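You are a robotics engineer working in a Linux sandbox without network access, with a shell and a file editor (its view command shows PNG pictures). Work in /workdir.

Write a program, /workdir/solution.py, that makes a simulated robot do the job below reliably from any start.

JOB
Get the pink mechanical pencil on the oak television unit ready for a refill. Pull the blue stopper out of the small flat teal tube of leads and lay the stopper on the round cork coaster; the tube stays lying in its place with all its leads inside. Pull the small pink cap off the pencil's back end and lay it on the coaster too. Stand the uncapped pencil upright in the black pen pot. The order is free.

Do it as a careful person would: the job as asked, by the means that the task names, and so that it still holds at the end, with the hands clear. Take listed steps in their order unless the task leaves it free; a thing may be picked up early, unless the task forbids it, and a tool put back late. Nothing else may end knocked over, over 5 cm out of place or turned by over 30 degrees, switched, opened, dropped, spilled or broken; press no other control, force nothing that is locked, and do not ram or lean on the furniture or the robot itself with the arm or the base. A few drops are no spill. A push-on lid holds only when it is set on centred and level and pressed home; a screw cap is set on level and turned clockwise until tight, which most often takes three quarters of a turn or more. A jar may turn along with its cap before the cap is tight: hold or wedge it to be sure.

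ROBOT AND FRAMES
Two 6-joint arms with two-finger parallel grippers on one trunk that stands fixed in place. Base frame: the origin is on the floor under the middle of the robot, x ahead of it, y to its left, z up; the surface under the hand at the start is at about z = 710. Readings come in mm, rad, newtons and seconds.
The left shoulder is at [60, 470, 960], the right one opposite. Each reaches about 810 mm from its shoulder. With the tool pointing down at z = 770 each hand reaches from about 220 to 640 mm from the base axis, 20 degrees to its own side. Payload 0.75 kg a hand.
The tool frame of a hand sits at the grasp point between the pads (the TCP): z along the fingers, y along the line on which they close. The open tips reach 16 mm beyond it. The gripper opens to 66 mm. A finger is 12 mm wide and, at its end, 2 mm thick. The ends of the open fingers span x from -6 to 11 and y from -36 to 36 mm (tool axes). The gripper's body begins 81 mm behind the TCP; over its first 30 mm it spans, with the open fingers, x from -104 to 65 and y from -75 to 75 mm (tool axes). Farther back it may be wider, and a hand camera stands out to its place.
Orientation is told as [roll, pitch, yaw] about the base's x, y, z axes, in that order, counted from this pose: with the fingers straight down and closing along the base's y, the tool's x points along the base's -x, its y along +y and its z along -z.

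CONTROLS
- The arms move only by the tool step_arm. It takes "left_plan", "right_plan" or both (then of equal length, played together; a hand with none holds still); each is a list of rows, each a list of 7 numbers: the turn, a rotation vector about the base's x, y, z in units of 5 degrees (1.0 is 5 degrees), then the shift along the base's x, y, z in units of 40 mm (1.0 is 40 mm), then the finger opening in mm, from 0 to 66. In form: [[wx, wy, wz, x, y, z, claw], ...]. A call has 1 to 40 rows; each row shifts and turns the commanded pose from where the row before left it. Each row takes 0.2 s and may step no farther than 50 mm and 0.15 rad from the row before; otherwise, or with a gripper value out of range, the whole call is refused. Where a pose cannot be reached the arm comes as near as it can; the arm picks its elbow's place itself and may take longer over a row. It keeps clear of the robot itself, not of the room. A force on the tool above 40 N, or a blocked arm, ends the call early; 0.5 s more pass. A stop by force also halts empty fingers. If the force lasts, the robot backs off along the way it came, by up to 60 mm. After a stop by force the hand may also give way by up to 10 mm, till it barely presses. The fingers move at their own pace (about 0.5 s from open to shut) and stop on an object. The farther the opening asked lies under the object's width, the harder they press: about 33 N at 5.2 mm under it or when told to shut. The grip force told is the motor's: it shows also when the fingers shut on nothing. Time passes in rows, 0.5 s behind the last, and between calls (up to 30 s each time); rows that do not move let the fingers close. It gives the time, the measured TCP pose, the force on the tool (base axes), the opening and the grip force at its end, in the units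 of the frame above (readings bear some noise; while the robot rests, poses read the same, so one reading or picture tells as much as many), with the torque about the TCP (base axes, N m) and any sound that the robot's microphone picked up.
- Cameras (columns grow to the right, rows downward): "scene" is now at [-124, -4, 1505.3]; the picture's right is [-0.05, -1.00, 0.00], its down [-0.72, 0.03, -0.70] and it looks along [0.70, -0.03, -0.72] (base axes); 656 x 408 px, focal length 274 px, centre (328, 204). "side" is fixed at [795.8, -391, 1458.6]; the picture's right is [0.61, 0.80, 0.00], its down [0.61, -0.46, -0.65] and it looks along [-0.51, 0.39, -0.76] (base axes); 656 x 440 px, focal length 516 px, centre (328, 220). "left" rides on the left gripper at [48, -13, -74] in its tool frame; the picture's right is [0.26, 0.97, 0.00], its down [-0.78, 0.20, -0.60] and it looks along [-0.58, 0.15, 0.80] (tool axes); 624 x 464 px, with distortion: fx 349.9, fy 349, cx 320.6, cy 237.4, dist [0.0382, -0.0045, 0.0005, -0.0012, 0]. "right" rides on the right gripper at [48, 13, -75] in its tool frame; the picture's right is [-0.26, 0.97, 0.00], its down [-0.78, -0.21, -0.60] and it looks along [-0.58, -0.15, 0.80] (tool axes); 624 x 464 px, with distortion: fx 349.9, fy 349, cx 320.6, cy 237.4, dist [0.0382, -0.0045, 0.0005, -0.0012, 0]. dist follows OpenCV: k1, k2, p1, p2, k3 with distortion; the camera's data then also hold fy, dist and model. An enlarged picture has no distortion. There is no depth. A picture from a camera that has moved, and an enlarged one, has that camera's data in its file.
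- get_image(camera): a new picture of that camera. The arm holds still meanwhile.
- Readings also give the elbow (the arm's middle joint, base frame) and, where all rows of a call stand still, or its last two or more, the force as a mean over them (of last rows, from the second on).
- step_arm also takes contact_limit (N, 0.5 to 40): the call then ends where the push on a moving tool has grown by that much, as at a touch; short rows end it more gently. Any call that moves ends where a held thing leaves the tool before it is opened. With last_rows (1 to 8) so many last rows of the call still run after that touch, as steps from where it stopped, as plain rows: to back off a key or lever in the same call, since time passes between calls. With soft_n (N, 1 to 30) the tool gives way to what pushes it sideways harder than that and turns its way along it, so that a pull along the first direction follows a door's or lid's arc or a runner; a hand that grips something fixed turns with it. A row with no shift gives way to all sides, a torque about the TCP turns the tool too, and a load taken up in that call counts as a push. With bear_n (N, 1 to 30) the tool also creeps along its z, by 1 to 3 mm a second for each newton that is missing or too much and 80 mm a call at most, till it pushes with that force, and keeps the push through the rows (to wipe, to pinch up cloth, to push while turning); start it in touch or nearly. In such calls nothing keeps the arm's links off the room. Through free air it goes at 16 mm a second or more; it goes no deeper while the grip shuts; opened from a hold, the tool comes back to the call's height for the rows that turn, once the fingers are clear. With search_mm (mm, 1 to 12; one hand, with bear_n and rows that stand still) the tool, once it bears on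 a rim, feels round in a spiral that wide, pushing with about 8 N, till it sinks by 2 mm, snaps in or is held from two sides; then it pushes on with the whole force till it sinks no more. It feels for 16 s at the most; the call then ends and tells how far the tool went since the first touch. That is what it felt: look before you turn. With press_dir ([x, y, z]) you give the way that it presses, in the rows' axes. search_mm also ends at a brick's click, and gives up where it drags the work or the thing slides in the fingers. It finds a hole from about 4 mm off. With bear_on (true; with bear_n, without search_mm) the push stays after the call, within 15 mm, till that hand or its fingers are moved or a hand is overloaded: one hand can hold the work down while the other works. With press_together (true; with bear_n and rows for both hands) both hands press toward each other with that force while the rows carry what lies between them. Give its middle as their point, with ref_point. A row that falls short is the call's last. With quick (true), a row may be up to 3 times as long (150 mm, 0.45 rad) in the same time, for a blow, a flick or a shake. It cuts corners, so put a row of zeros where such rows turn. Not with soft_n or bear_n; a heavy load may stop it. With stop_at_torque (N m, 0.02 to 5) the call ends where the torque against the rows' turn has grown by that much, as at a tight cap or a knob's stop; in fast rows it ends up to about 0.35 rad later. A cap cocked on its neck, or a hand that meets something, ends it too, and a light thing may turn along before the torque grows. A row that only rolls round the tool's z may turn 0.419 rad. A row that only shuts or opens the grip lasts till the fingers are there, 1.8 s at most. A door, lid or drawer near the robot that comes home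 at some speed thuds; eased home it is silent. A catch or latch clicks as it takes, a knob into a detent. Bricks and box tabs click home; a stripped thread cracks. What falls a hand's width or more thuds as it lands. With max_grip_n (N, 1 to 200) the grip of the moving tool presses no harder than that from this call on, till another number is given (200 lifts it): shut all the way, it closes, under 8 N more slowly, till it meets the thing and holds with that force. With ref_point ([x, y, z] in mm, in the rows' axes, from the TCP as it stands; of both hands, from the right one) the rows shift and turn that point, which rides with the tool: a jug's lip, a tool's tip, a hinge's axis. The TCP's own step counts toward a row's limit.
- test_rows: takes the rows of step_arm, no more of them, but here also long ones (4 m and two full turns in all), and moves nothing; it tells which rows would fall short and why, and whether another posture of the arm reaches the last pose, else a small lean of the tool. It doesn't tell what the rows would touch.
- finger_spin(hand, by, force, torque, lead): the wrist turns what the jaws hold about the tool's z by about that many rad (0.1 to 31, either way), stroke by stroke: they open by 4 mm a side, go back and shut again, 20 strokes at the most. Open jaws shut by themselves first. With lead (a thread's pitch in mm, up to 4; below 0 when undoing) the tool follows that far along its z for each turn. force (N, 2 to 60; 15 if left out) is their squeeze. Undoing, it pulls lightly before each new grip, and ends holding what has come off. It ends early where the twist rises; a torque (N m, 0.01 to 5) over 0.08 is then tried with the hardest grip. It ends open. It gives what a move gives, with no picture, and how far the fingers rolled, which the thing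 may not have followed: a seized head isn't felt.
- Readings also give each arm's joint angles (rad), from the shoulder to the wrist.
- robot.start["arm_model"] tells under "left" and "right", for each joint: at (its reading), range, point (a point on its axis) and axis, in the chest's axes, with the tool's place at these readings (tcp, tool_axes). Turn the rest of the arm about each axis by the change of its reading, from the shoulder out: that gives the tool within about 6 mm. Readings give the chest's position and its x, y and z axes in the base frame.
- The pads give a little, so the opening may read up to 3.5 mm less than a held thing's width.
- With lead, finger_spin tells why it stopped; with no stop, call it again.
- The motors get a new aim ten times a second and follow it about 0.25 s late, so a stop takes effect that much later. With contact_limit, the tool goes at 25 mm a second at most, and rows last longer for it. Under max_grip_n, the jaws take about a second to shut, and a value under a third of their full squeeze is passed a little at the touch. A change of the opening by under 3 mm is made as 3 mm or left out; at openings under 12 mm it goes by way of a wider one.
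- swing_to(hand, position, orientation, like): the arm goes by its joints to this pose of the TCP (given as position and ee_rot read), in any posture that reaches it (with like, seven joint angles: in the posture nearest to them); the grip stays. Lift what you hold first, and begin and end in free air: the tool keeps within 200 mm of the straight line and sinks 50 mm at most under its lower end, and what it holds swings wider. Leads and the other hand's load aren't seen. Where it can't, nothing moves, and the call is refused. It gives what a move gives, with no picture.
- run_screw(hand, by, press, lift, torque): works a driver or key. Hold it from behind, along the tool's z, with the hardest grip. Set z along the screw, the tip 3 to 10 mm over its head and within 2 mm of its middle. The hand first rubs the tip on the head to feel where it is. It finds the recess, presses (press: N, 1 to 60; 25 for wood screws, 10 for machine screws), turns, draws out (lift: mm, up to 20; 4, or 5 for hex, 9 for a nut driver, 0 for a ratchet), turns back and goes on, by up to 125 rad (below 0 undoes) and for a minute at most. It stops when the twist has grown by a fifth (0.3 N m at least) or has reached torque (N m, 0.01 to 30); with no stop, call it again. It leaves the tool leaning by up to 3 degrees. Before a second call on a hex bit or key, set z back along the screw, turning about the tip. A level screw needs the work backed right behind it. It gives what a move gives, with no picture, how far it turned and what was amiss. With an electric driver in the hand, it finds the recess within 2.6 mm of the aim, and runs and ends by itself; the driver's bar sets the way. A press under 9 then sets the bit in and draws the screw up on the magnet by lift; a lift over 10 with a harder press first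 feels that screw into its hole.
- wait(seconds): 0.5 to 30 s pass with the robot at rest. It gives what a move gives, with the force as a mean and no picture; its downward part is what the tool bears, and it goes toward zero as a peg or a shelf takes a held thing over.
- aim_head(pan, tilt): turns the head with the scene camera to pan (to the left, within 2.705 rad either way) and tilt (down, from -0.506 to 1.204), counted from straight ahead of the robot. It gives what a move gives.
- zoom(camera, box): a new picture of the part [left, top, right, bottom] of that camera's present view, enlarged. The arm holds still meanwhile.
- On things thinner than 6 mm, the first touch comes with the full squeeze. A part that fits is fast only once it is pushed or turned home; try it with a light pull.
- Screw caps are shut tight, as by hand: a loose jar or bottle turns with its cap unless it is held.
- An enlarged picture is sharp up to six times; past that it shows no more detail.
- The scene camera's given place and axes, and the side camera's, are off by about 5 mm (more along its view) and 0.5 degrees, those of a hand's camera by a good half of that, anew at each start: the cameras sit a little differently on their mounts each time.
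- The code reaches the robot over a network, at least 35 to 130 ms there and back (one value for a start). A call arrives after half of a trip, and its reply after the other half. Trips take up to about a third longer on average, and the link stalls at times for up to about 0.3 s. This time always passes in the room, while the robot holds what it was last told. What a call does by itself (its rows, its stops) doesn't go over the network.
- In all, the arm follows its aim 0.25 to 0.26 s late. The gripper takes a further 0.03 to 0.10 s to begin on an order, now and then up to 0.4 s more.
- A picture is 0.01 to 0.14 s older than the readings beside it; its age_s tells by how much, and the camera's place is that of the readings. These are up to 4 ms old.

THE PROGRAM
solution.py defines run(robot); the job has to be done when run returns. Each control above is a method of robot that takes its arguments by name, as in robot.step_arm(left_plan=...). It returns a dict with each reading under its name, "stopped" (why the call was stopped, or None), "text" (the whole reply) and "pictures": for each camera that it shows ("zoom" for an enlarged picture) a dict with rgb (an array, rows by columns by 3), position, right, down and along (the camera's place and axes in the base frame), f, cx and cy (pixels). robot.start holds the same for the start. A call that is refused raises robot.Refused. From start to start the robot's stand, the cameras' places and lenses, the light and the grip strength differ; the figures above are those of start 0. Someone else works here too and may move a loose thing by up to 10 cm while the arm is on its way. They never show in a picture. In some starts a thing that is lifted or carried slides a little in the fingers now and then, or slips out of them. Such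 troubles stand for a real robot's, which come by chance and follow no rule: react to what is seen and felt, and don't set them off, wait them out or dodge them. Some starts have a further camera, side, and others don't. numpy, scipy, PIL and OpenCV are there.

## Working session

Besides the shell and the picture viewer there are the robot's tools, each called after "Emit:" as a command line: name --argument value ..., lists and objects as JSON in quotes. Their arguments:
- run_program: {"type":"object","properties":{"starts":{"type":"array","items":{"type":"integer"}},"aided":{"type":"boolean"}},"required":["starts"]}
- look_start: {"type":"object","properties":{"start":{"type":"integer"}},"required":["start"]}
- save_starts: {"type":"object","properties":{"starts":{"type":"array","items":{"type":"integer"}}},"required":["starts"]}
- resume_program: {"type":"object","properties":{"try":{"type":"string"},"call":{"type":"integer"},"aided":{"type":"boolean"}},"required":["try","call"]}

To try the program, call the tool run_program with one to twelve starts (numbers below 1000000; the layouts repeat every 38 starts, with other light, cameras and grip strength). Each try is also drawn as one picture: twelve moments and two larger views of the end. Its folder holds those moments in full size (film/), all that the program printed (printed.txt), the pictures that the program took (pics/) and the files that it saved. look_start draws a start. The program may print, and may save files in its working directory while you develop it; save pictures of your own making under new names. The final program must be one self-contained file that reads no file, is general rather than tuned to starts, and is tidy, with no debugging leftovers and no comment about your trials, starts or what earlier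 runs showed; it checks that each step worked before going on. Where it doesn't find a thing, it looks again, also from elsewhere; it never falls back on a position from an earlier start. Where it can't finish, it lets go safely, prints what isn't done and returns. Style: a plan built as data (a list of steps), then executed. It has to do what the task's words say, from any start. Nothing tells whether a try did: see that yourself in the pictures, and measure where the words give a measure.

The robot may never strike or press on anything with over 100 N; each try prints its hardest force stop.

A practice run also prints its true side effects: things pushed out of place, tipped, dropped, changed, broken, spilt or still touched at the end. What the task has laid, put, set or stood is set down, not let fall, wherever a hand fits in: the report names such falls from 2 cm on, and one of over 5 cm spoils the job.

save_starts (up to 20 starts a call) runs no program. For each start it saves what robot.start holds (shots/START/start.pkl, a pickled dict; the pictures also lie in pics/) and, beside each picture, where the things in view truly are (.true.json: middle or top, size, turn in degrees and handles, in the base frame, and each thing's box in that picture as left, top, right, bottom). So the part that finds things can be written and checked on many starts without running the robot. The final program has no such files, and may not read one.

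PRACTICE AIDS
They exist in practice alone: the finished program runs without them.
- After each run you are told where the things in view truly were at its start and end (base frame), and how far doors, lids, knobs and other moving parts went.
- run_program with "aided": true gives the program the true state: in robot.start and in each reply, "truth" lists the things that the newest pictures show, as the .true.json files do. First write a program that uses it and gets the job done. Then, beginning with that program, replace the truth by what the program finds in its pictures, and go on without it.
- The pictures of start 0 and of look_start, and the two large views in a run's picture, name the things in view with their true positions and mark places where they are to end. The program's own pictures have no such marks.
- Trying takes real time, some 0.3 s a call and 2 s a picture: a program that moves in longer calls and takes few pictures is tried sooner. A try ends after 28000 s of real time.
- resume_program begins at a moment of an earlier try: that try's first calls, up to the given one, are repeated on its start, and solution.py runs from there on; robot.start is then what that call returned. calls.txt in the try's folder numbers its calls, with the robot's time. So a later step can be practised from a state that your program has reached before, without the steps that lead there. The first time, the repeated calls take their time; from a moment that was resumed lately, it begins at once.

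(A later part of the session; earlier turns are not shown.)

View /workdir/dev/scenes0.png

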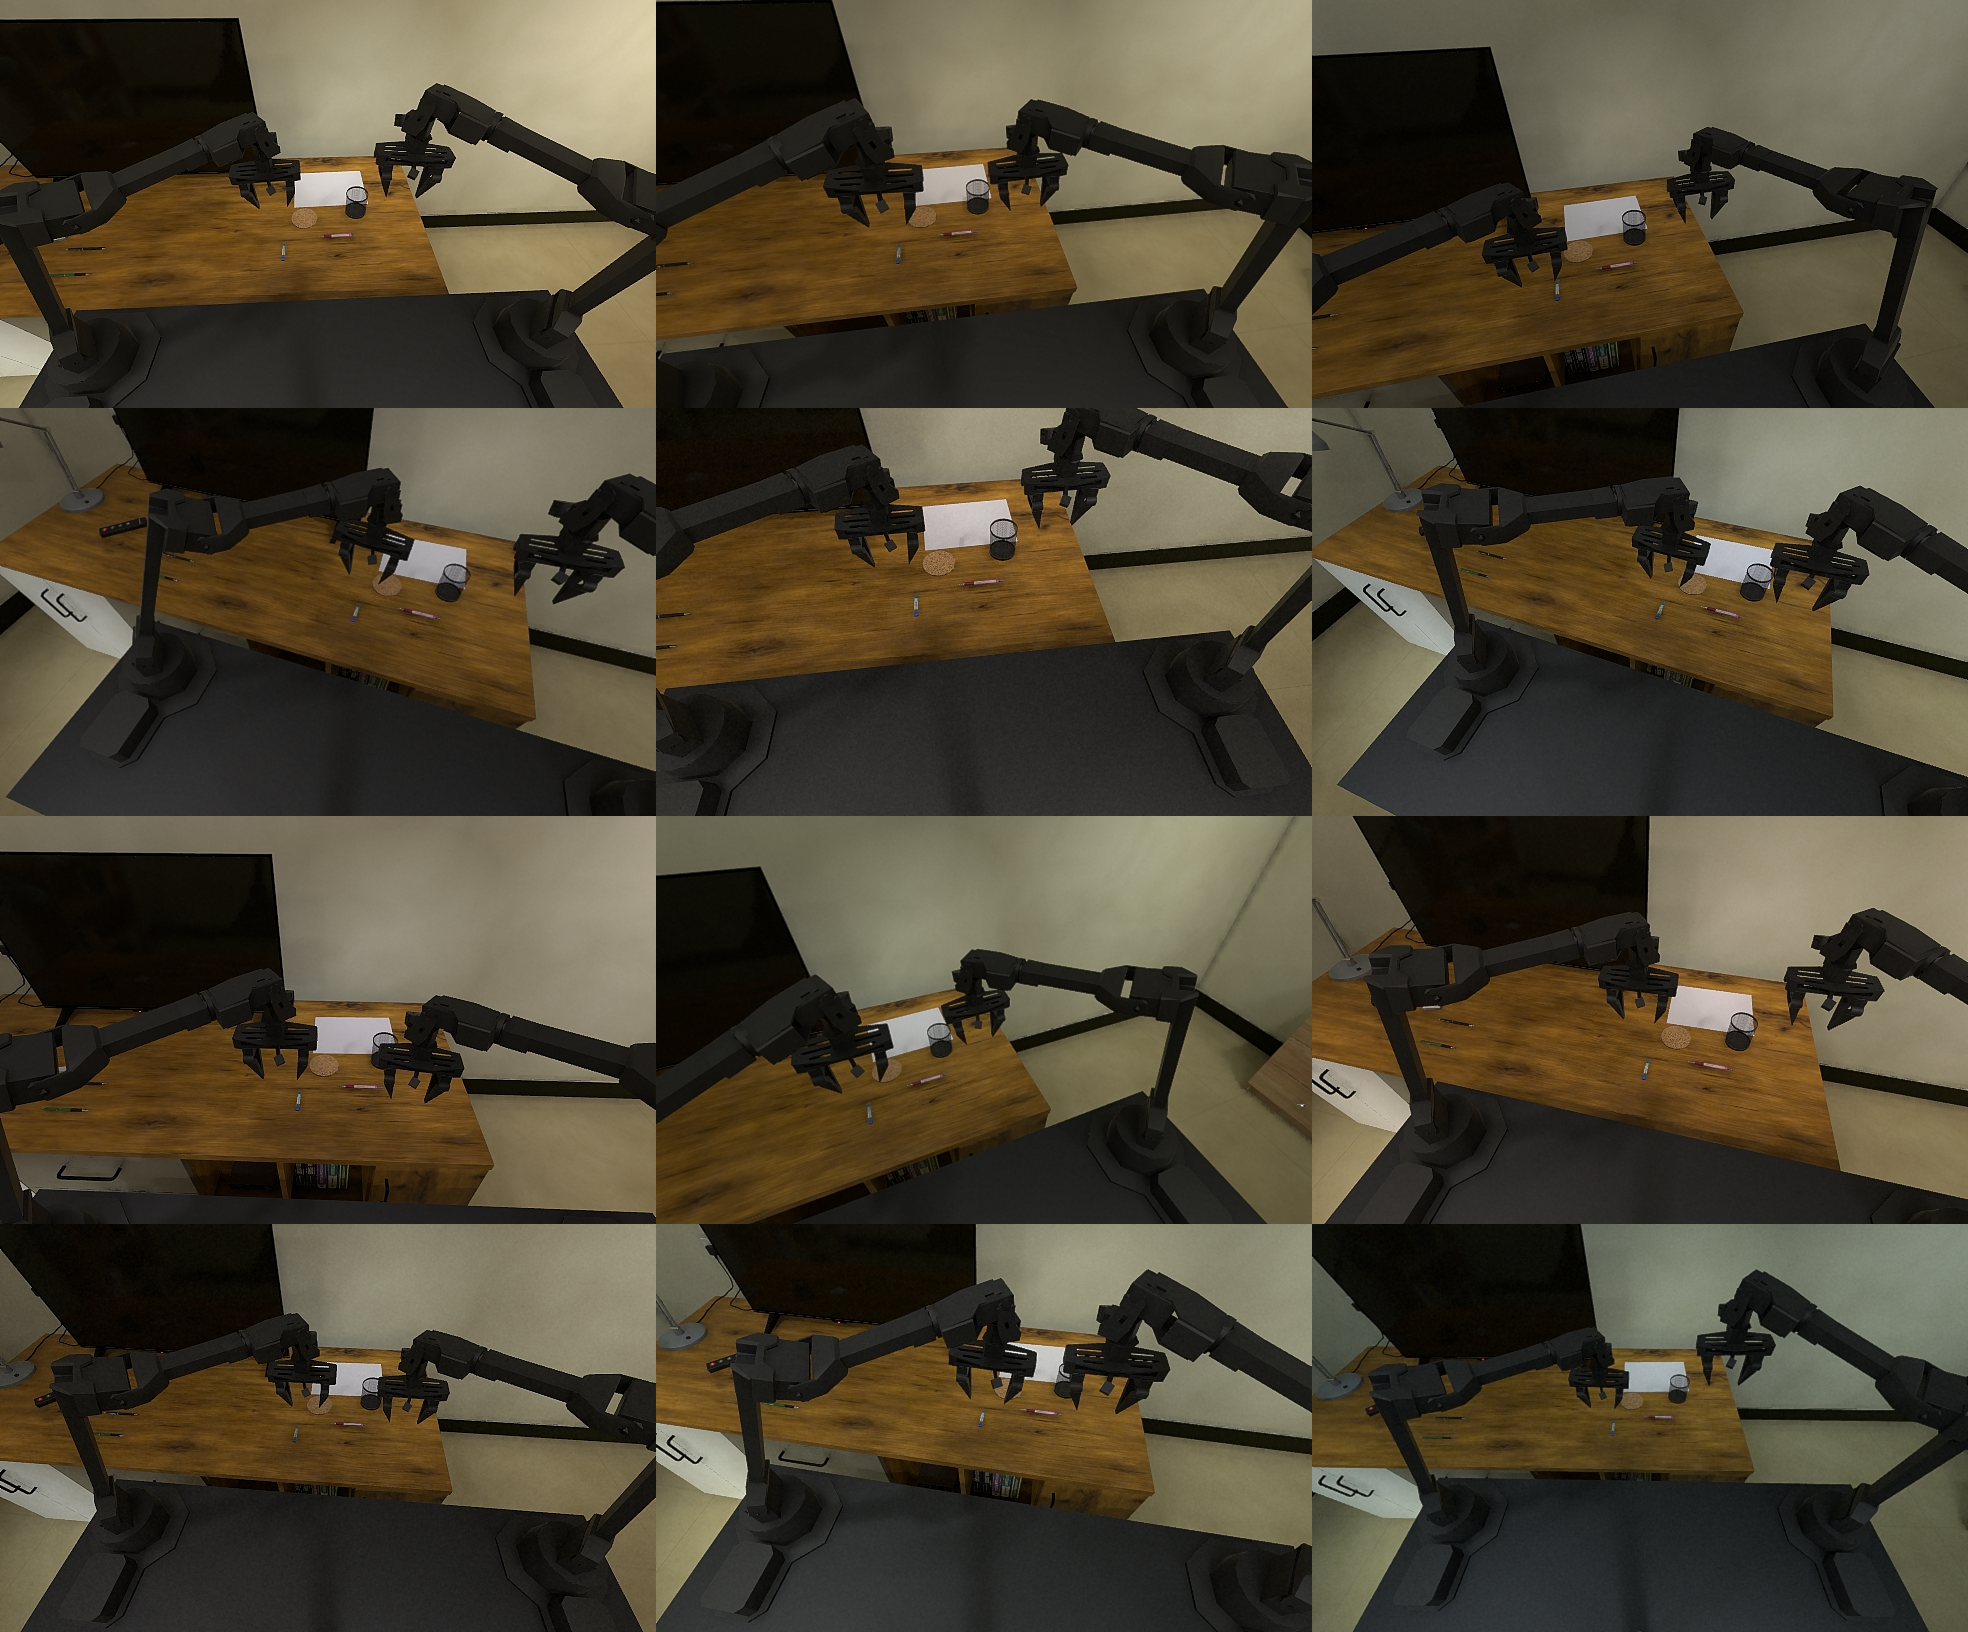

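View /workdir/dev/scenes24.png

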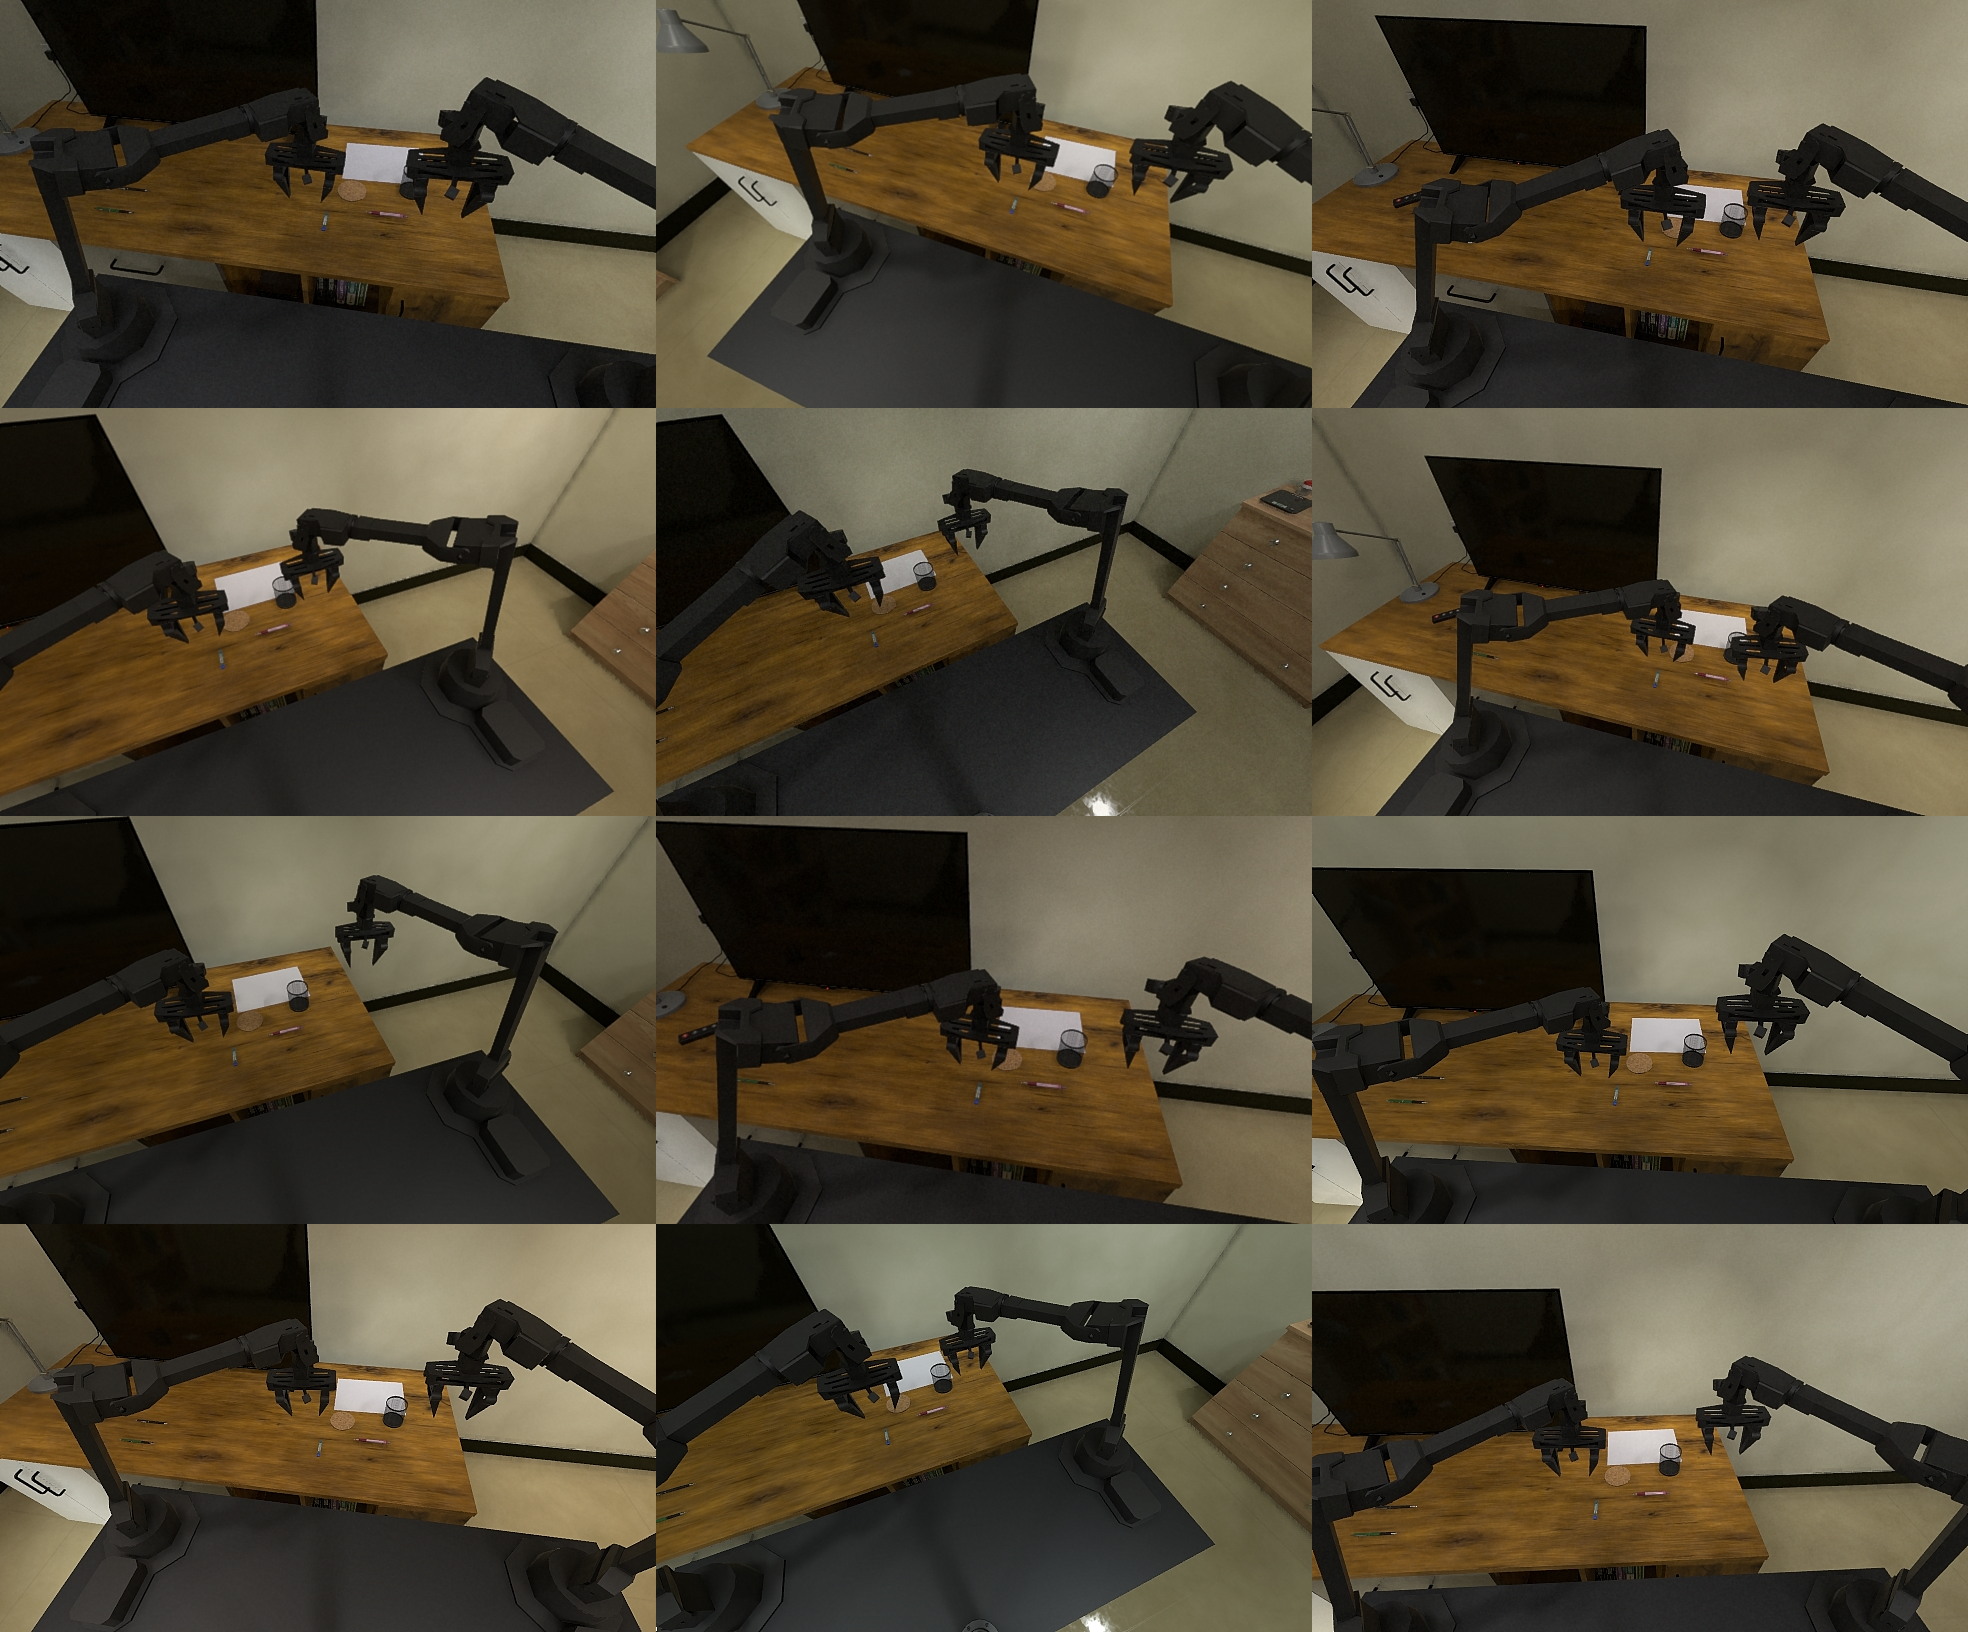

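```bash
cd /workdir; cat > solution.py <<'E'
import numpy as np, pickle
from scipy.spatial.transform import Rotation as Rot
def proj(p,X):
    d=np.array(X,float)-p['position']; z=d@p['along']
    return np.array([p['cx']+p['f']*(d@p['right'])/z,p['cy']+p['f']*(d@p['down'])/z])
def run(robot):
    s=robot.start
    print([m for m in dir(robot) if not m.startswith('_')])
    def zm(cam,X,w,pic=None):
        p=pic or s['pictures'][cam]; u=proj(p,X); h=w*p['rgb'].shape[0]/p['rgb'].shape[1]
        r=robot.zoom(camera=cam,box=[int(u[0]-w/2),int(u[1]-h/2),int(u[0]+w/2),int(u[1]+h/2)])
        z=r['pictures']['zoom']; print(cam,{k:(v if k!='rgb' else v.shape) for k,v in z.items()},r['clock'] if 'clock' in r else None)
        return r
    zm('side',(410,120,713),100)
    zm('side',(470,-70,713),110)
    zm('scene',(470,0,713),110)
    zm('scene',(337,110,1120),130)
    def mv(h,d,n,claw=66,w=(0,0,0)):
        r=robot.step_arm(**{h+'_plan':[[*(np.array(w)/5/n),*(np.array(d)/40/n),claw]]*n})
        print(h,d,r[h+'_position'],r[h+'_ee_rot'],r[h+'_contact_force'],r[h+'_opening'],r['clock'],r['stopped'],list(r.get('pictures',{})))
        return r
    r=mv('left',(70,10,-260),12,30)
    print(r['text'])
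    for i in range(3): mv('left',(0,0,0),2,30)
    for i in range(4): mv('left',(1,0,0),2,30)
    for i in range(4): mv('left',(-1,0,0),2,30)
    r=robot.get_image(camera='left'); print(r.keys(),r['text'])
    robot.zoom(camera='left',box=[200,60,440,240])
    zm('side',(410,120,850),330)
    zm('side',(410,120,760),110)
    zm('scene',(410,120,820),120)
    r=mv('left',(0,0,0),1,0)
    r=robot.get_image(camera='left')
    zm('side',(410,120,760),110)
    r=mv('left',(0,0,0),12,30,(0,0,90))
    zm('scene',(410,120,820),120)
    zm('scene',(410,120,780),50)
E
```

```text
(no output)
```

Emit:
run_program --starts '[0]' --aided true

```text
start 0: the program ran to its end; ended at 21 s after 27 calls; force stops 0; side effects: none; picture: runs/003_start0/film.png
truly, at the start (base frame, mm): lead tube middle [415.0, 120.0, 713.0], turned -90.0 degrees; pink pencil button middle [469.0, -129.0, 715.0], slid to -0.0 (shut 0.0, open 3.0); mechanical pencil middle [470.0, -61.0, 716.0], turned 0.0 degrees; pen pot middle [590.0, -150.0, 759.0], turned -90.0 degrees; lead tube cap middle [380.0, 120.0, 713.0], turned -90.0 degrees; fine pencil lead middle [416.0, 118.0, 712.0], turned -90.0 degrees; coaster middle [560.0, 50.0, 713.0], turned -90.0 degrees; pencil cap middle [469.0, -133.0, 715.0], turned 0.0 degrees
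truly, at the end (base frame, mm): lead tube middle [415.0, 120.0, 713.0], turned -90.0 degrees; pink pencil button middle [469.0, -129.0, 715.0], slid to -0.0 (shut 0.0, open 3.0); mechanical pencil middle [470.0, -61.0, 716.0], turned 0.0 degrees; pen pot middle [590.0, -150.0, 759.0], turned -90.0 degrees; fine pencil lead middle [412.0, 120.0, 712.0], turned -90.0 degrees; fine pencil lead middle [413.0, 121.0, 712.0], turned -90.0 degrees; fine pencil lead middle [414.0, 119.0, 712.0], turned -90.0 degrees; fine pencil lead middle [415.0, 120.0, 712.0], turned -90.0 degrees; fine pencil lead middle [416.0, 118.0, 712.0], turned -90.0 degrees; fine pencil lead middle [416.0, 122.0, 712.0], turned -90.0 degrees; lead tube cap middle [380.0, 120.0, 713.0], turned -90.0 degrees; coaster middle [560.0, 50.0, 713.0], turned -90.0 degrees; paper sheet middle [730.0, -54.0, 710.0], its own corners [[621.0, 91.0, 710.0], [629.0, -206.0, 710.0], [838.0, -200.0, 710.0], [831.0, 97.0, 710.0]], 100% lying open
truly, parts that move: pink pencil button slides from 0 (shut) to 3 (open) mm: -0 at the start, -0 to -0 on the way, -0 at the end
1, 783.0] [0.005, 0.004, -0.002] [-13.2, 13.0, 3.2] 30.0 9.0 None []
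left (1, 0, 0) [404.8, 122.9, 782.4] [0.005, 0.004, -0.002] [-13.4, 12.9, 3.1] 30.0 10.0 None []
left (1, 0, 0) [405.9, 122.0, 781.9] [0.005, 0.004, -0.002] [-13.9, 12.3, 3.5] 30.0 11.1 None []
left (-1, 0, 0) [406.2, 122.1, 781.9] [0.005, 0.004, -0.002] [-6.1, 6.3, 3.2] 30.0 12.1 None []
left (-1, 0, 0) [406.2, 122.2, 781.8] [0.005, 0.004, -0.002] [-1.9, 1.4, 2.8] 30.0 13.2 None []
left (-1, 0, 0) [406.2, 122.2, 781.7] [0.005, 0.004, -0.002] [-1.3, 0.5, 3.3] 30.0 14.2 None []
left (-1, 0, 0) [406.0, 122.2, 781.5] [0.005, 0.004, -0.002] [5.4, -3.1, 2.5] 30.0 15.3 None []
dict_keys(['stopped', 'text', 'taken', 'truth', 'pictures']) taken
side {'position': array([ 795.8, -391. , 1458.6]), 'right': array([0.6051, 0.7962, 0.    ]), 'down': array([ 0.6079, -0.462 , -0.6457]), 'along': array([-0.5141,  0.3907, -0.7636]), 'f': 1022.9, 'cx': 123.9, 'cy': 313.2, 'age_s': 0.027, 'rgb': (440, 656, 3)} None
side {'position': array([ 795.8, -391. , 1458.6]), 'right': array([0.6051, 0.7962, 0.    ]), 'down': array([ 0.6079, -0.462 , -0.6457]), 'along': array([-0.5141,  0.3907, -0.7636]), 'f': 3068.8, 'cx': -242.8, 'cy': 285.4, 'age_s': 0.022, 'rgb': (440, 656, 3)} None
scene {'position': array([-124. ,   -4. , 1505.3]), 'right': array([-0.0476, -0.9989,  0.    ]), 'down': array([-0.7162,  0.0341, -0.6971]), 'along': array([ 0.6963, -0.0332, -0.717 ]), 'f': 1490.8, 'cx': 589.1, 'cy': 32.6, 'age_s': 0.034, 'rgb': (408, 656, 3)} None
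left (0, 0, 0) [405.5, 122.4, 781.2] [0.005, 0.004, -0.002] [-0.1, 0.4, 0.9] 0.0 17.2 None []
side {'position': array([ 795.8, -391. , 1458.6]), 'right': array([0.6051, 0.7962, 0.    ]), 'down': array([ 0.6079, -0.462 , -0.6457]), 'along': array([-0.5141,  0.3907, -0.7636]), 'f': 3068.8, 'cx': -242.8, 'cy': 285.4, 'age_s': 0.019, 'rgb': (440, 656, 3)} None
left (0, 0, 0) [404.1, 123.9, 780.2] [0.003, -0.019, 1.564] [-1.7, 3.2, 1.5] 30.0 20.5 None []
scene {'position': array([-124. ,   -4. , 1505.3]), 'right': array([-0.0476, -0.9989,  0.    ]), 'down': array([-0.7162,  0.0341, -0.6971]), 'along': array([ 0.6963, -0.0332, -0.717 ]), 'f': 1490.8, 'cx': 589.1, 'cy': 32.6, 'age_s': 0.039, 'rgb': (408, 656, 3)} None
scene {'position': array([-124. ,   -4. , 1505.3]), 'right': array([-0.0476, -0.9989,  0.    ]), 'down': array([-0.7162,  0.0341, -0.6971]), 'along': array([ 0.6963, -0.0332, -0.717 ]), 'f': 3595.4, 'cx': 944.6, 'cy': -301.1, 'age_s': 0.033, 'rgb': (408, 656, 3)} None
```

```bash
cd /workdir; ls runs/003_start0 runs/003_start0/*/; head -c 3500 runs/003_start0/printed.txt | cut -c1-250; cat > dev/sheet.py <<'E'
import sys
from PIL import Image,ImageDraw
out=sys.argv[1]; cols=int(sys.argv[2]); w=int(sys.argv[3]); fs=sys.argv[4:]
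ims=[Image.open(f).convert('RGB') for f in fs]
ims=[im.resize((w,int(im.height*w/im.width)),Image.LANCZOS) for im in ims]
h=max(im.height for im in ims)
W=Image.new('RGB',(w*cols,h*((len(ims)+cols-1)//cols)))
for i,(im,f) in enumerate(zip(ims,fs)):
    ImageDraw.Draw(im).text((3,3),f.split('/')[-1],fill=(255,255,0)); W.paste(im,((i%cols)*w,(i//cols)*h))
W.save(out)
E
python3 dev/sheet.py dev/s.png 3 656 $(ls runs/003_start0/pics/*.png | grep -v 000_)
```

```text
runs/003_start0:
calls.txt
film
film.png
pics
printed.txt
solution.py

runs/003_start0/film/:
00_0s.png
01_0s.png
02_6s.png
03_6s.png
04_6s.png
05_11s.png
06_11s.png
07_16s.png
08_16s.png
09_16s.png
10_21s.png
11_21s.png

runs/003_start0/pics/:
000_left.json
000_left.png
000_right.json
000_right.png
000_scene.json
000_scene.png
000_side.json
000_side.png
001_zoom.json
001_zoom.png
002_zoom.json
002_zoom.png
003_zoom.json
003_zoom.png
004_zoom.json
004_zoom.png
019_left.json
019_left.png
020_zoom.json
020_zoom.png
021_zoom.json
021_zoom.png
022_zoom.json
022_zoom.png
023_zoom.json
023_zoom.png
026_left.json
026_left.png
027_zoom.json
027_zoom.png
029_zoom.json
029_zoom.png
030_zoom.json
030_zoom.png
['Refused', 'start']
side {'position': array([ 795.8, -391. , 1458.6]), 'right': array([0.6051, 0.7962, 0.    ]), 'down': array([ 0.6079, -0.462 , -0.6457]), 'along': array([-0.5141,  0.3907, -0.7636]), 'f': 3385.8, 'cx': -275.5, 'cy': 183.9, 'age_s': 0.028, 'rgb': (440,
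side {'position': array([ 795.8, -391. , 1458.6]), 'right': array([0.6051, 0.7962, 0.    ]), 'down': array([ 0.6079, -0.462 , -0.6457]), 'along': array([-0.5141,  0.3907, -0.7636]), 'f': 3068.8, 'cx': 125.8, 'cy': -255.7, 'age_s': 0.023, 'rgb': (440,
scene {'position': array([-124. ,   -4. , 1505.3]), 'right': array([-0.0476, -0.9989,  0.    ]), 'down': array([-0.7162,  0.0341, -0.6971]), 'along': array([ 0.6963, -0.0332, -0.717 ]), 'f': 1634.3, 'cx': 387.6, 'cy': -4.7, 'age_s': 0.025, 'rgb': (40
scene {'position': array([-124. ,   -4. , 1505.3]), 'right': array([-0.0476, -0.9989,  0.    ]), 'down': array([-0.7162,  0.0341, -0.6971]), 'along': array([ 0.6963, -0.0332, -0.717 ]), 'f': 1380.4, 'cx': 645.3, 'cy': 342.5, 'age_s': 0.042, 'rgb': (4
left (70, 10, -260) [401.8, 122.5, 785.0] [0.004, 0.002, -0.002] [-5.9, 4.0, 4.8] 30.0 3.6 None []
clock: 3.6
left_position: [401.8, 122.5, 785.0]
left_ee_rot: [0.004, 0.002, -0.002]
left_contact_force: [-5.9, 4.0, 4.8]
left_torque: [0.24, 0.17, 0.01]
left_opening: 30.0
left_grasp_force: 0.2
left_joint angles: [0.794, 0.7, 0.0, 1.459, -0.002, 0.988, 0.791]
left_elbow: [227.1, 299.9, 1151.1]
right_position: [297.8, -191.7, 1103.4]
right_ee_rot: [-0.005, 0.005, 0.0]
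right_contact_force: [1.3, 2.5, 2.5]
right_torque: [-0.22, 0.03, -0.04]
right_opening: 66.0
right_grasp_force: 0.0
right_joint angles: [0.864, 0.038, 0.0, 1.379, 0.0, 1.731, 0.862]
right_elbow: [105.9, -416.0, 1257.0]
left joints allow a turn about the tool's z of: [3.84, -2.269]
chest position: [-0.2, 0.1, 960.2]
chest axes: [[1.0, 0.0, 0.0], [0.0, 1.0, 0.0], [0.0, 0.0, 1.0]]
head pan, tilt: [-0.047, 0.799]
left (0, 0, 0) [402.2, 122.2, 784.2] [0.004, 0.002, -0.002] [-6.0, 4.6, 5.0] 30.0 4.7 None []
left (0, 0, 0) [402.3, 122.2, 784.0] [0.004, 0.002, -0.002] [-7.9, 6.4, 4.5] 30.0 5.8 None []
left (0, 0, 0) [402.2, 122.5, 783.5] [0.004, 0.002, -0.002] [-9.5, 8.7, 3.7] 30.0 6.9 None []
left (1, 0, 0) [402.4, 123.0, 782.4] [0.005, 0.004, -0.002] [-13.5, 13.4, 3.3] 30.0 7.9 None []
left (1, 0, 0) [403.8, 122.1, 783.0] [0.005, 0.004, -0.002] [-13.2, 13.0, 3.2] 30.0 9.0 None []
left (1, 0, 0) [404.8, 122.9, 782.4] [0.005, 0.004, -0.002] [-13.4, 12.9, 3.1] 30.0 10.0 None []
left (1, 0, 0) [405.9, 122.0, 781.9] [0.005, 0.004, -0.002] [-13.9, 12.3, 3.5] 30.0 11.1 None []
left (-1, 0, 0) [406.2, 122.1, 781.9] [0.005, 0.004, -0.002] [-6.1, 6.3, 3.2] 30.0 12.1 None []
left (-1, 0, 0) [406.2, 122.2, 781.8] [0.005, 0.004, -0.002] [-1.9, 1.4, 2.8] 30.0 13.2 None []
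left (-1, 0, 0) [406.2, 122.2, 781.7] [0.005, 0.004, -0.002] [-1.3, 0.5, 3.3] 30.0 14.2 None []
left (-1, 0, 0) [406.0, 122.2, 781.5] [0.005, 0.004, -0.002] [5.4, -3.1, 2.5] 30.0 15.3 None []
dict_keys(['stopped', 'text', 'taken', 'truth', 'pictures']) taken
side {'position': array([ 795.8, -391. , 1458.6]), 'right': array([0.6051, 0.7962, 0.    ]), 'down': array([ 0.6079, -0.462 , -0.6457]), 'along': array([-0.5141,  0.3907, -0.7636]), 'f': 1022.9, 'cx': 123.9, 'cy': 313.2, 'age_s': 0.027, 'rgb': (440, 
side {'position': array([ 795.8, -391. , 1458.6]), 'right': array([0.6051, 0.7962, 0.    ]), 'down': array([ 0.6079, -0.462 , -0.6457]), 'along': arra
```

View /workdir/dev/s.png

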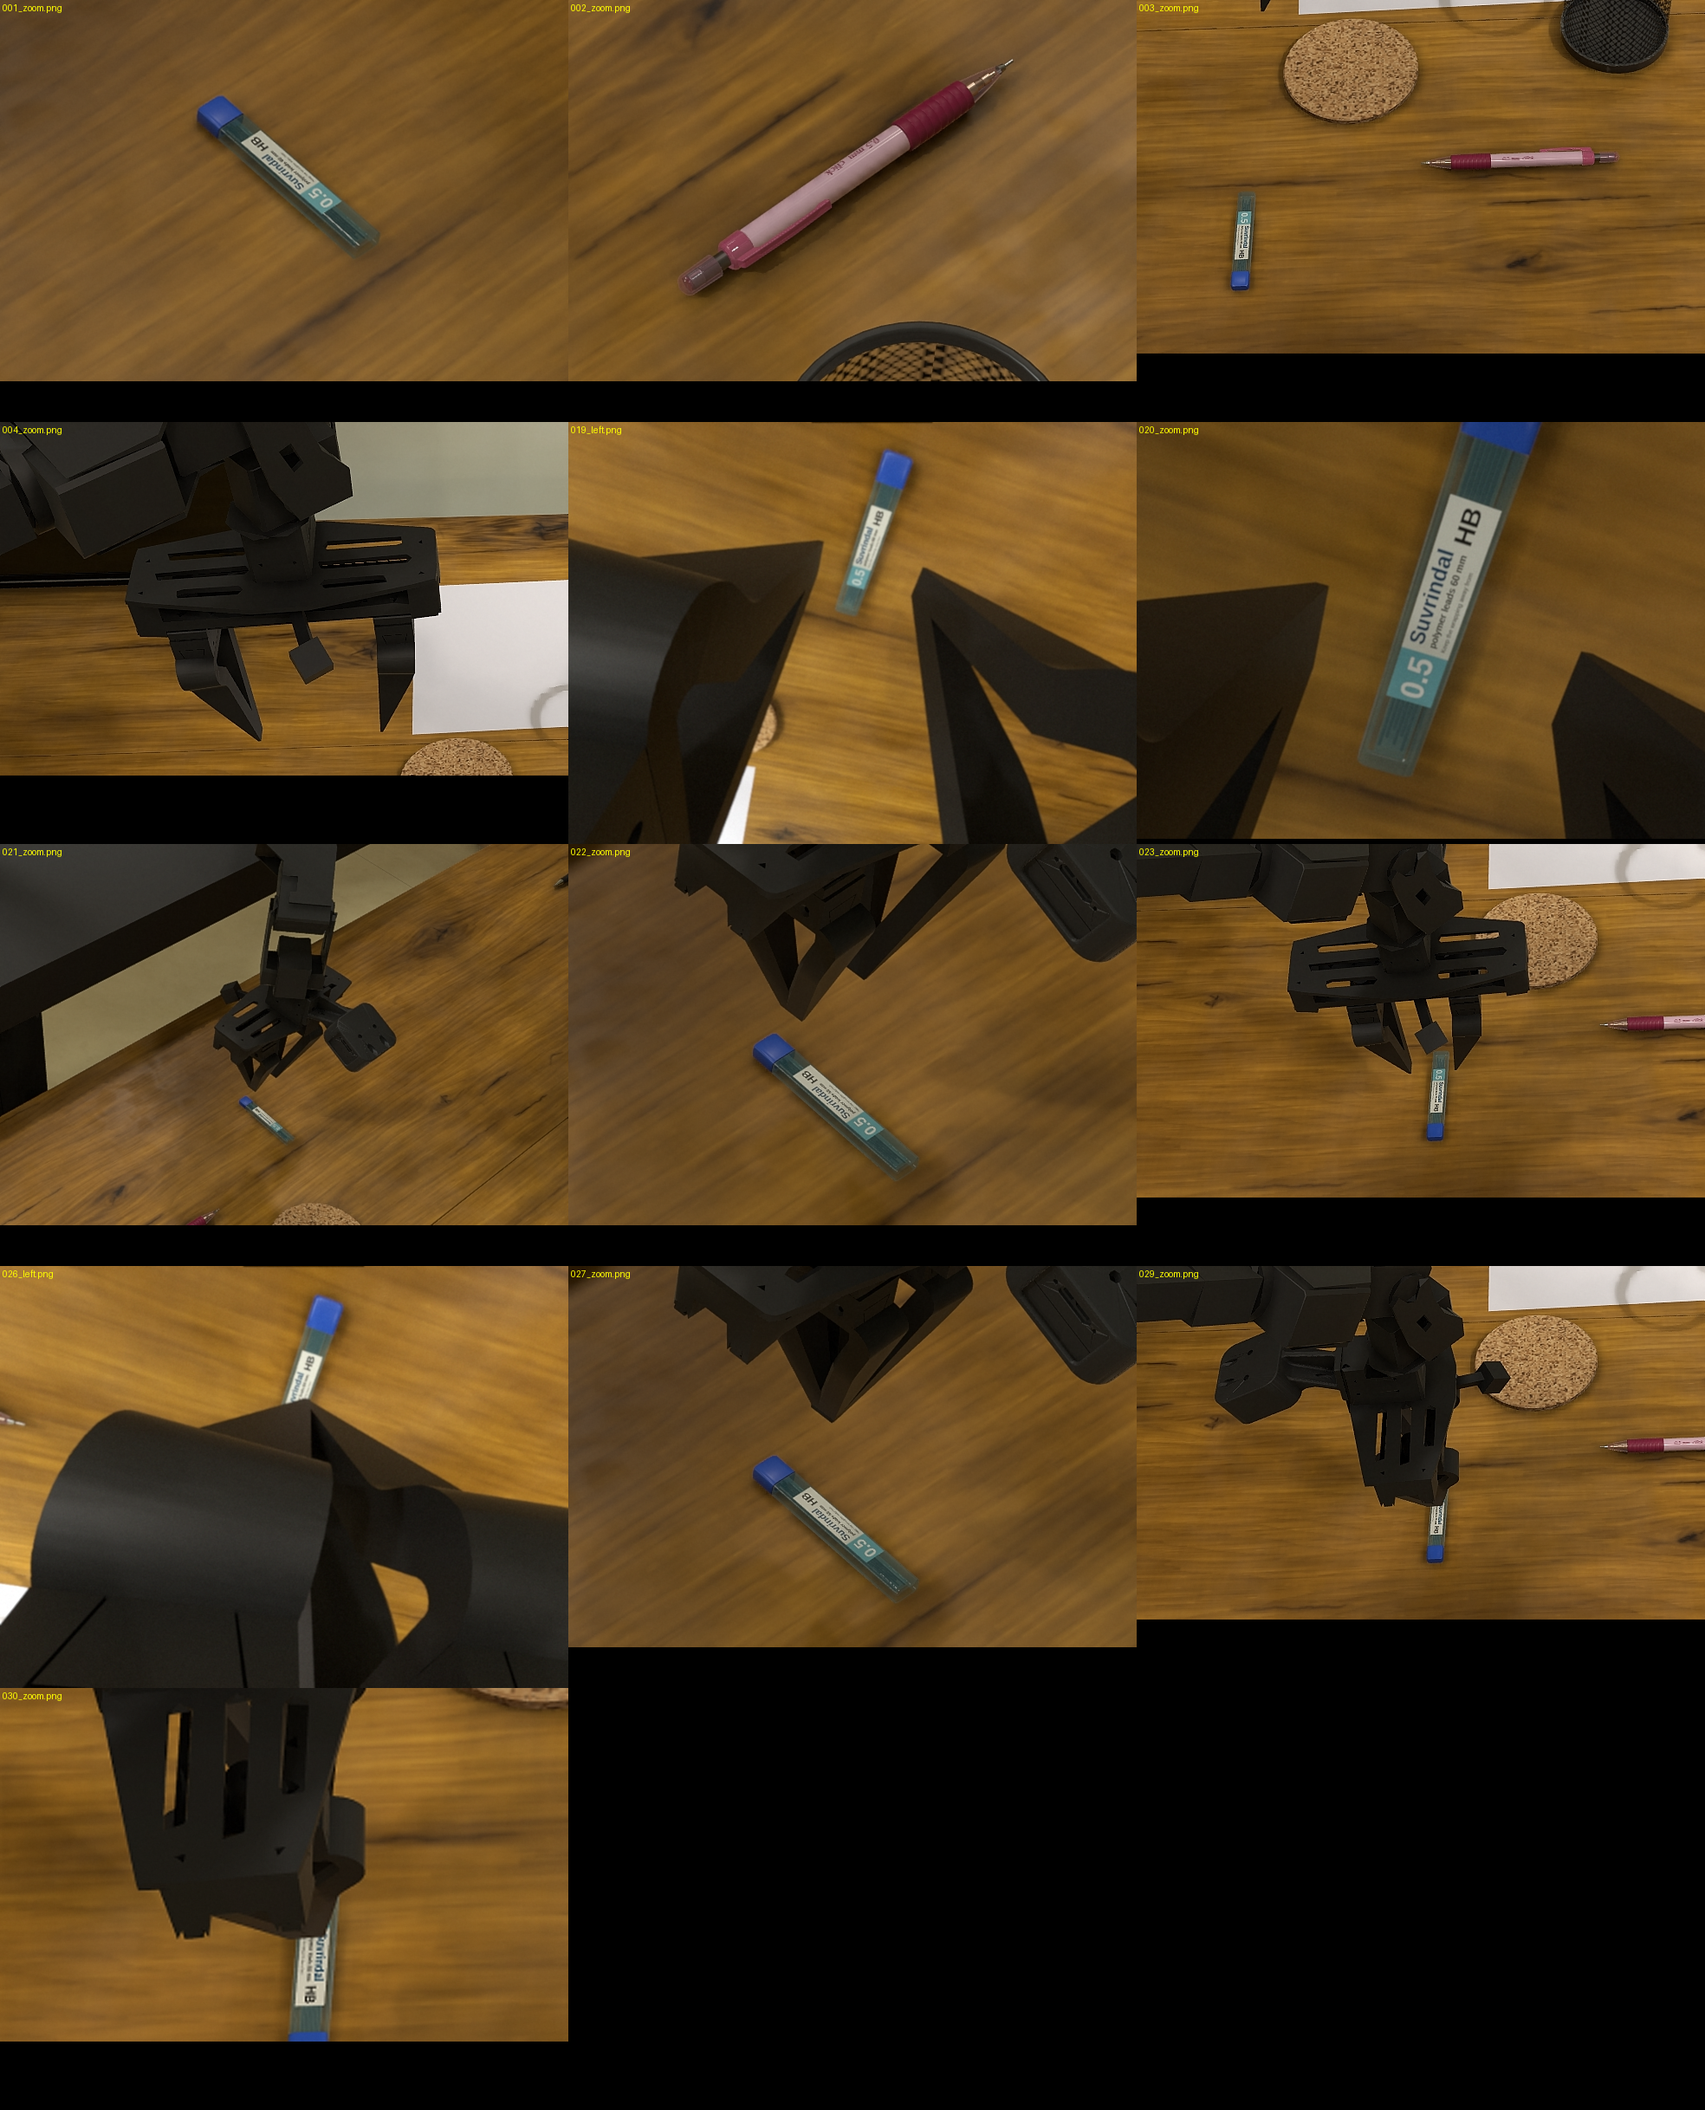

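```bash
cd /workdir; cat > dev/lib.py <<'E'
import numpy as np, pickle
from scipy.spatial.transform import Rotation as Rot
R0=np.diag([-1.,1.,-1.])
def rpy2R(e): return Rot.from_euler('xyz',e).as_matrix()@R0
def rv(v): return Rot.from_rotvec(v).as_matrix()
def vec(R): return Rot.from_matrix(R).as_rotvec()
def toolR(az,lean):
    """az: azimuth of the tool's +x (camera side); lean>0: camera side up"""
    return rv([0,0,np.radians(az)-np.pi])@rv([0,np.radians(lean),0])@R0
class Kin:
    def __init__(s,m,chest):
        k=[0,1,3,4,5,6]
        s.q0=np.array(m['at'])[k]; s.rng=np.array(m['range'])[k]; s.pt=np.array(m['point'])[k]+chest
        s.ax=np.array(m['axis'])[k]; s.ax/=np.linalg.norm(s.ax,axis=1)[:,None]
        s.p=np.array(m['tcp'])+chest; s.R=Rot.from_matrix(np.array(m['tool_axes']).T).as_matrix()
    def fk(s,q):
        R=np.eye(3); t=np.zeros(3); A=[];P=[]
        for a,p,d in zip(s.ax,s.pt,q-s.q0):
            A.append(R@a);P.append(R@p+t)
            r=rv(a*d); t=t+R@(p-r@p); R=R@r
        p=R@s.p+t; A=np.array(A);P=np.array(P)
        return p,R@s.R,np.vstack([np.cross(A,p-P).T,A.T])
    def ik(s,p,R,q):
        q=np.array(q,float)
        for i in range(100):
            a,B,J=s.fk(q); e=np.r_[(p-a)/200,vec(R@B.T)]; J=J.copy(); J[:3]/=200
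            if np.linalg.norm(e)<1e-5: break
            d=np.linalg.solve(J.T@J+1e-4*np.eye(6),J.T@e); q=np.clip(q+d/max(1,abs(d).max()/0.3),s.rng[:,0],s.rng[:,1])
        return q,np.linalg.norm(e)*200
def proj(p,X):
    d=np.array(X,float)-p['position']; z=d@p['along']
    return np.stack([p['cx']+p['f']*(d@p['right'])/z,p['cy']+p['f']*(d@p['down'])/z],-1)
class Dev:
    def __init__(s,robot):
        s.r=robot; s.last=robot.start; s.log=[]
        s.cmd={h:s.pose(h) for h in('left','right')}; s.claw={'left':66,'right':66}
    def pose(s,h): return np.array(s.last[h+'_position']),rpy2R(s.last[h+'_ee_rot'])
    def rec(s,kind,r,**k): s.log.append(dict(kind=kind,r=r,last={a:b for a,b in s.last.items() if a!='pictures'},cmd=dict(s.cmd),**k))
    def go(s,h,p,R=None,claw=None,n=None,still=0,**kw):
        p0,Ra=s.cmd[h]; R=Ra if R is None else R; p=np.array(p,float)
        if claw is not None: s.claw[h]=claw
        w=vec(R@Ra.T); d=p-p0
        n=n or int(max(1,np.ceil(np.linalg.norm(d)/25),np.ceil(np.linalg.norm(w)/0.12)))
        rows=[[*(np.degrees(w)/5/n),*(d/40/n),s.claw[h]]]*n+[[0,0,0,0,0,0,s.claw[h]]]*still
        s.last=s.r.step_arm(**{h+'_plan':rows},**kw); s.cmd[h]=(p,R); s.rec('move',s.last,h=h)
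        return s.show(h)
    def show(s,h):
        a,B=s.pose(h); p,R=s.cmd[h]
        print(h[0],'%.1f'%s.last['clock'],'cmd',p.round(1),'err',(a-p).round(1),np.degrees(vec(B@R.T)).round(1),'F',s.last[h+'_contact_force'],s.last[h+'_opening'],s.last['stopped'] or '')
    def pic(s,cam):
        r=s.r.get_image(camera=cam); s.rec('pic',r,cam=cam); return r['pictures'][cam]
    def zoom(s,cam,X,w,p):
        u=proj(p,X); h=w*p['rgb'].shape[0]/p['rgb'].shape[1]
        r=s.r.zoom(camera=cam,box=[int(u[0]-w/2),int(u[1]-h/2),int(u[0]+w/2),int(u[1]+h/2)]); s.rec('zoom',r,cam=cam); return r['pictures']['zoom']
    def save(s): pickle.dump(dict(start=s.r.start,log=s.log),open('log.pkl','wb'))
E
cat > /tmp/exp.py <<'E'
def run(robot):
    D=Dev(robot); s=robot.start
    T={t['name']:np.array(t['centre']) for t in s['truth']} if isinstance(s['truth'],list) else None
    print(type(s['truth']))
    o=T['lead tube']-[415,120,713]
    D.go('left',(300,380,950),toolR(180,0)); D.go('right',(300,-380,950),toolR(180,0))
    sc=D.pic('scene')
    for X in ((380,120,710),(380,-120,710),(560,120,710),(560,-120,710)): D.zoom('scene',X+o,130,sc)
    D.zoom('scene',(470,0,710)+o,220,sc)
    for h,sg in (('left',1),('right',-1)):
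        for (x,y,z,az,lean) in [(400,120,850,180,0),(400,120,780,180,0),(440,120,780,180,0),(400,120,780,180,0),(400,60,780,180,0),(400,120,780,180,0),(400,120,780,225,0),(400,120,780,270,0),(400,120,780,270,25),(400,120,780,225,25),(400,120,780,180,20),(400,120,780,180,-20),(400,120,780,135,-20),(400,120,780,135,0),(400,120,780,90,0),(400,0,780,135,0),(400,-50,780,135,-30),(400,0,780,180,0),(400,0,780,270,30),(330,50,780,270,30),(400,120,850,180,0)]:
            D.go(h,(x,y*sg,z),toolR(180+(az-180)*sg,lean)); D.pic(h)
        D.go(h,(400,sg*60,800),toolR(180,0))
        for k in range(3): D.go(h,D.cmd[h][0],n=1,still=4)
        D.last=robot.wait(seconds=3); D.show(h)
        for ax in range(3):
            for d in (2,2,2,-2,-2,-2):
                D.go(h,D.cmd[h][0]+np.eye(3)[ax]*d,n=1,still=2)
        D.go(h,(300,380*sg,950),toolR(180,0))
    D.save()
E
cat dev/lib.py /tmp/exp.py > solution.py
```

```text
(no output)
```

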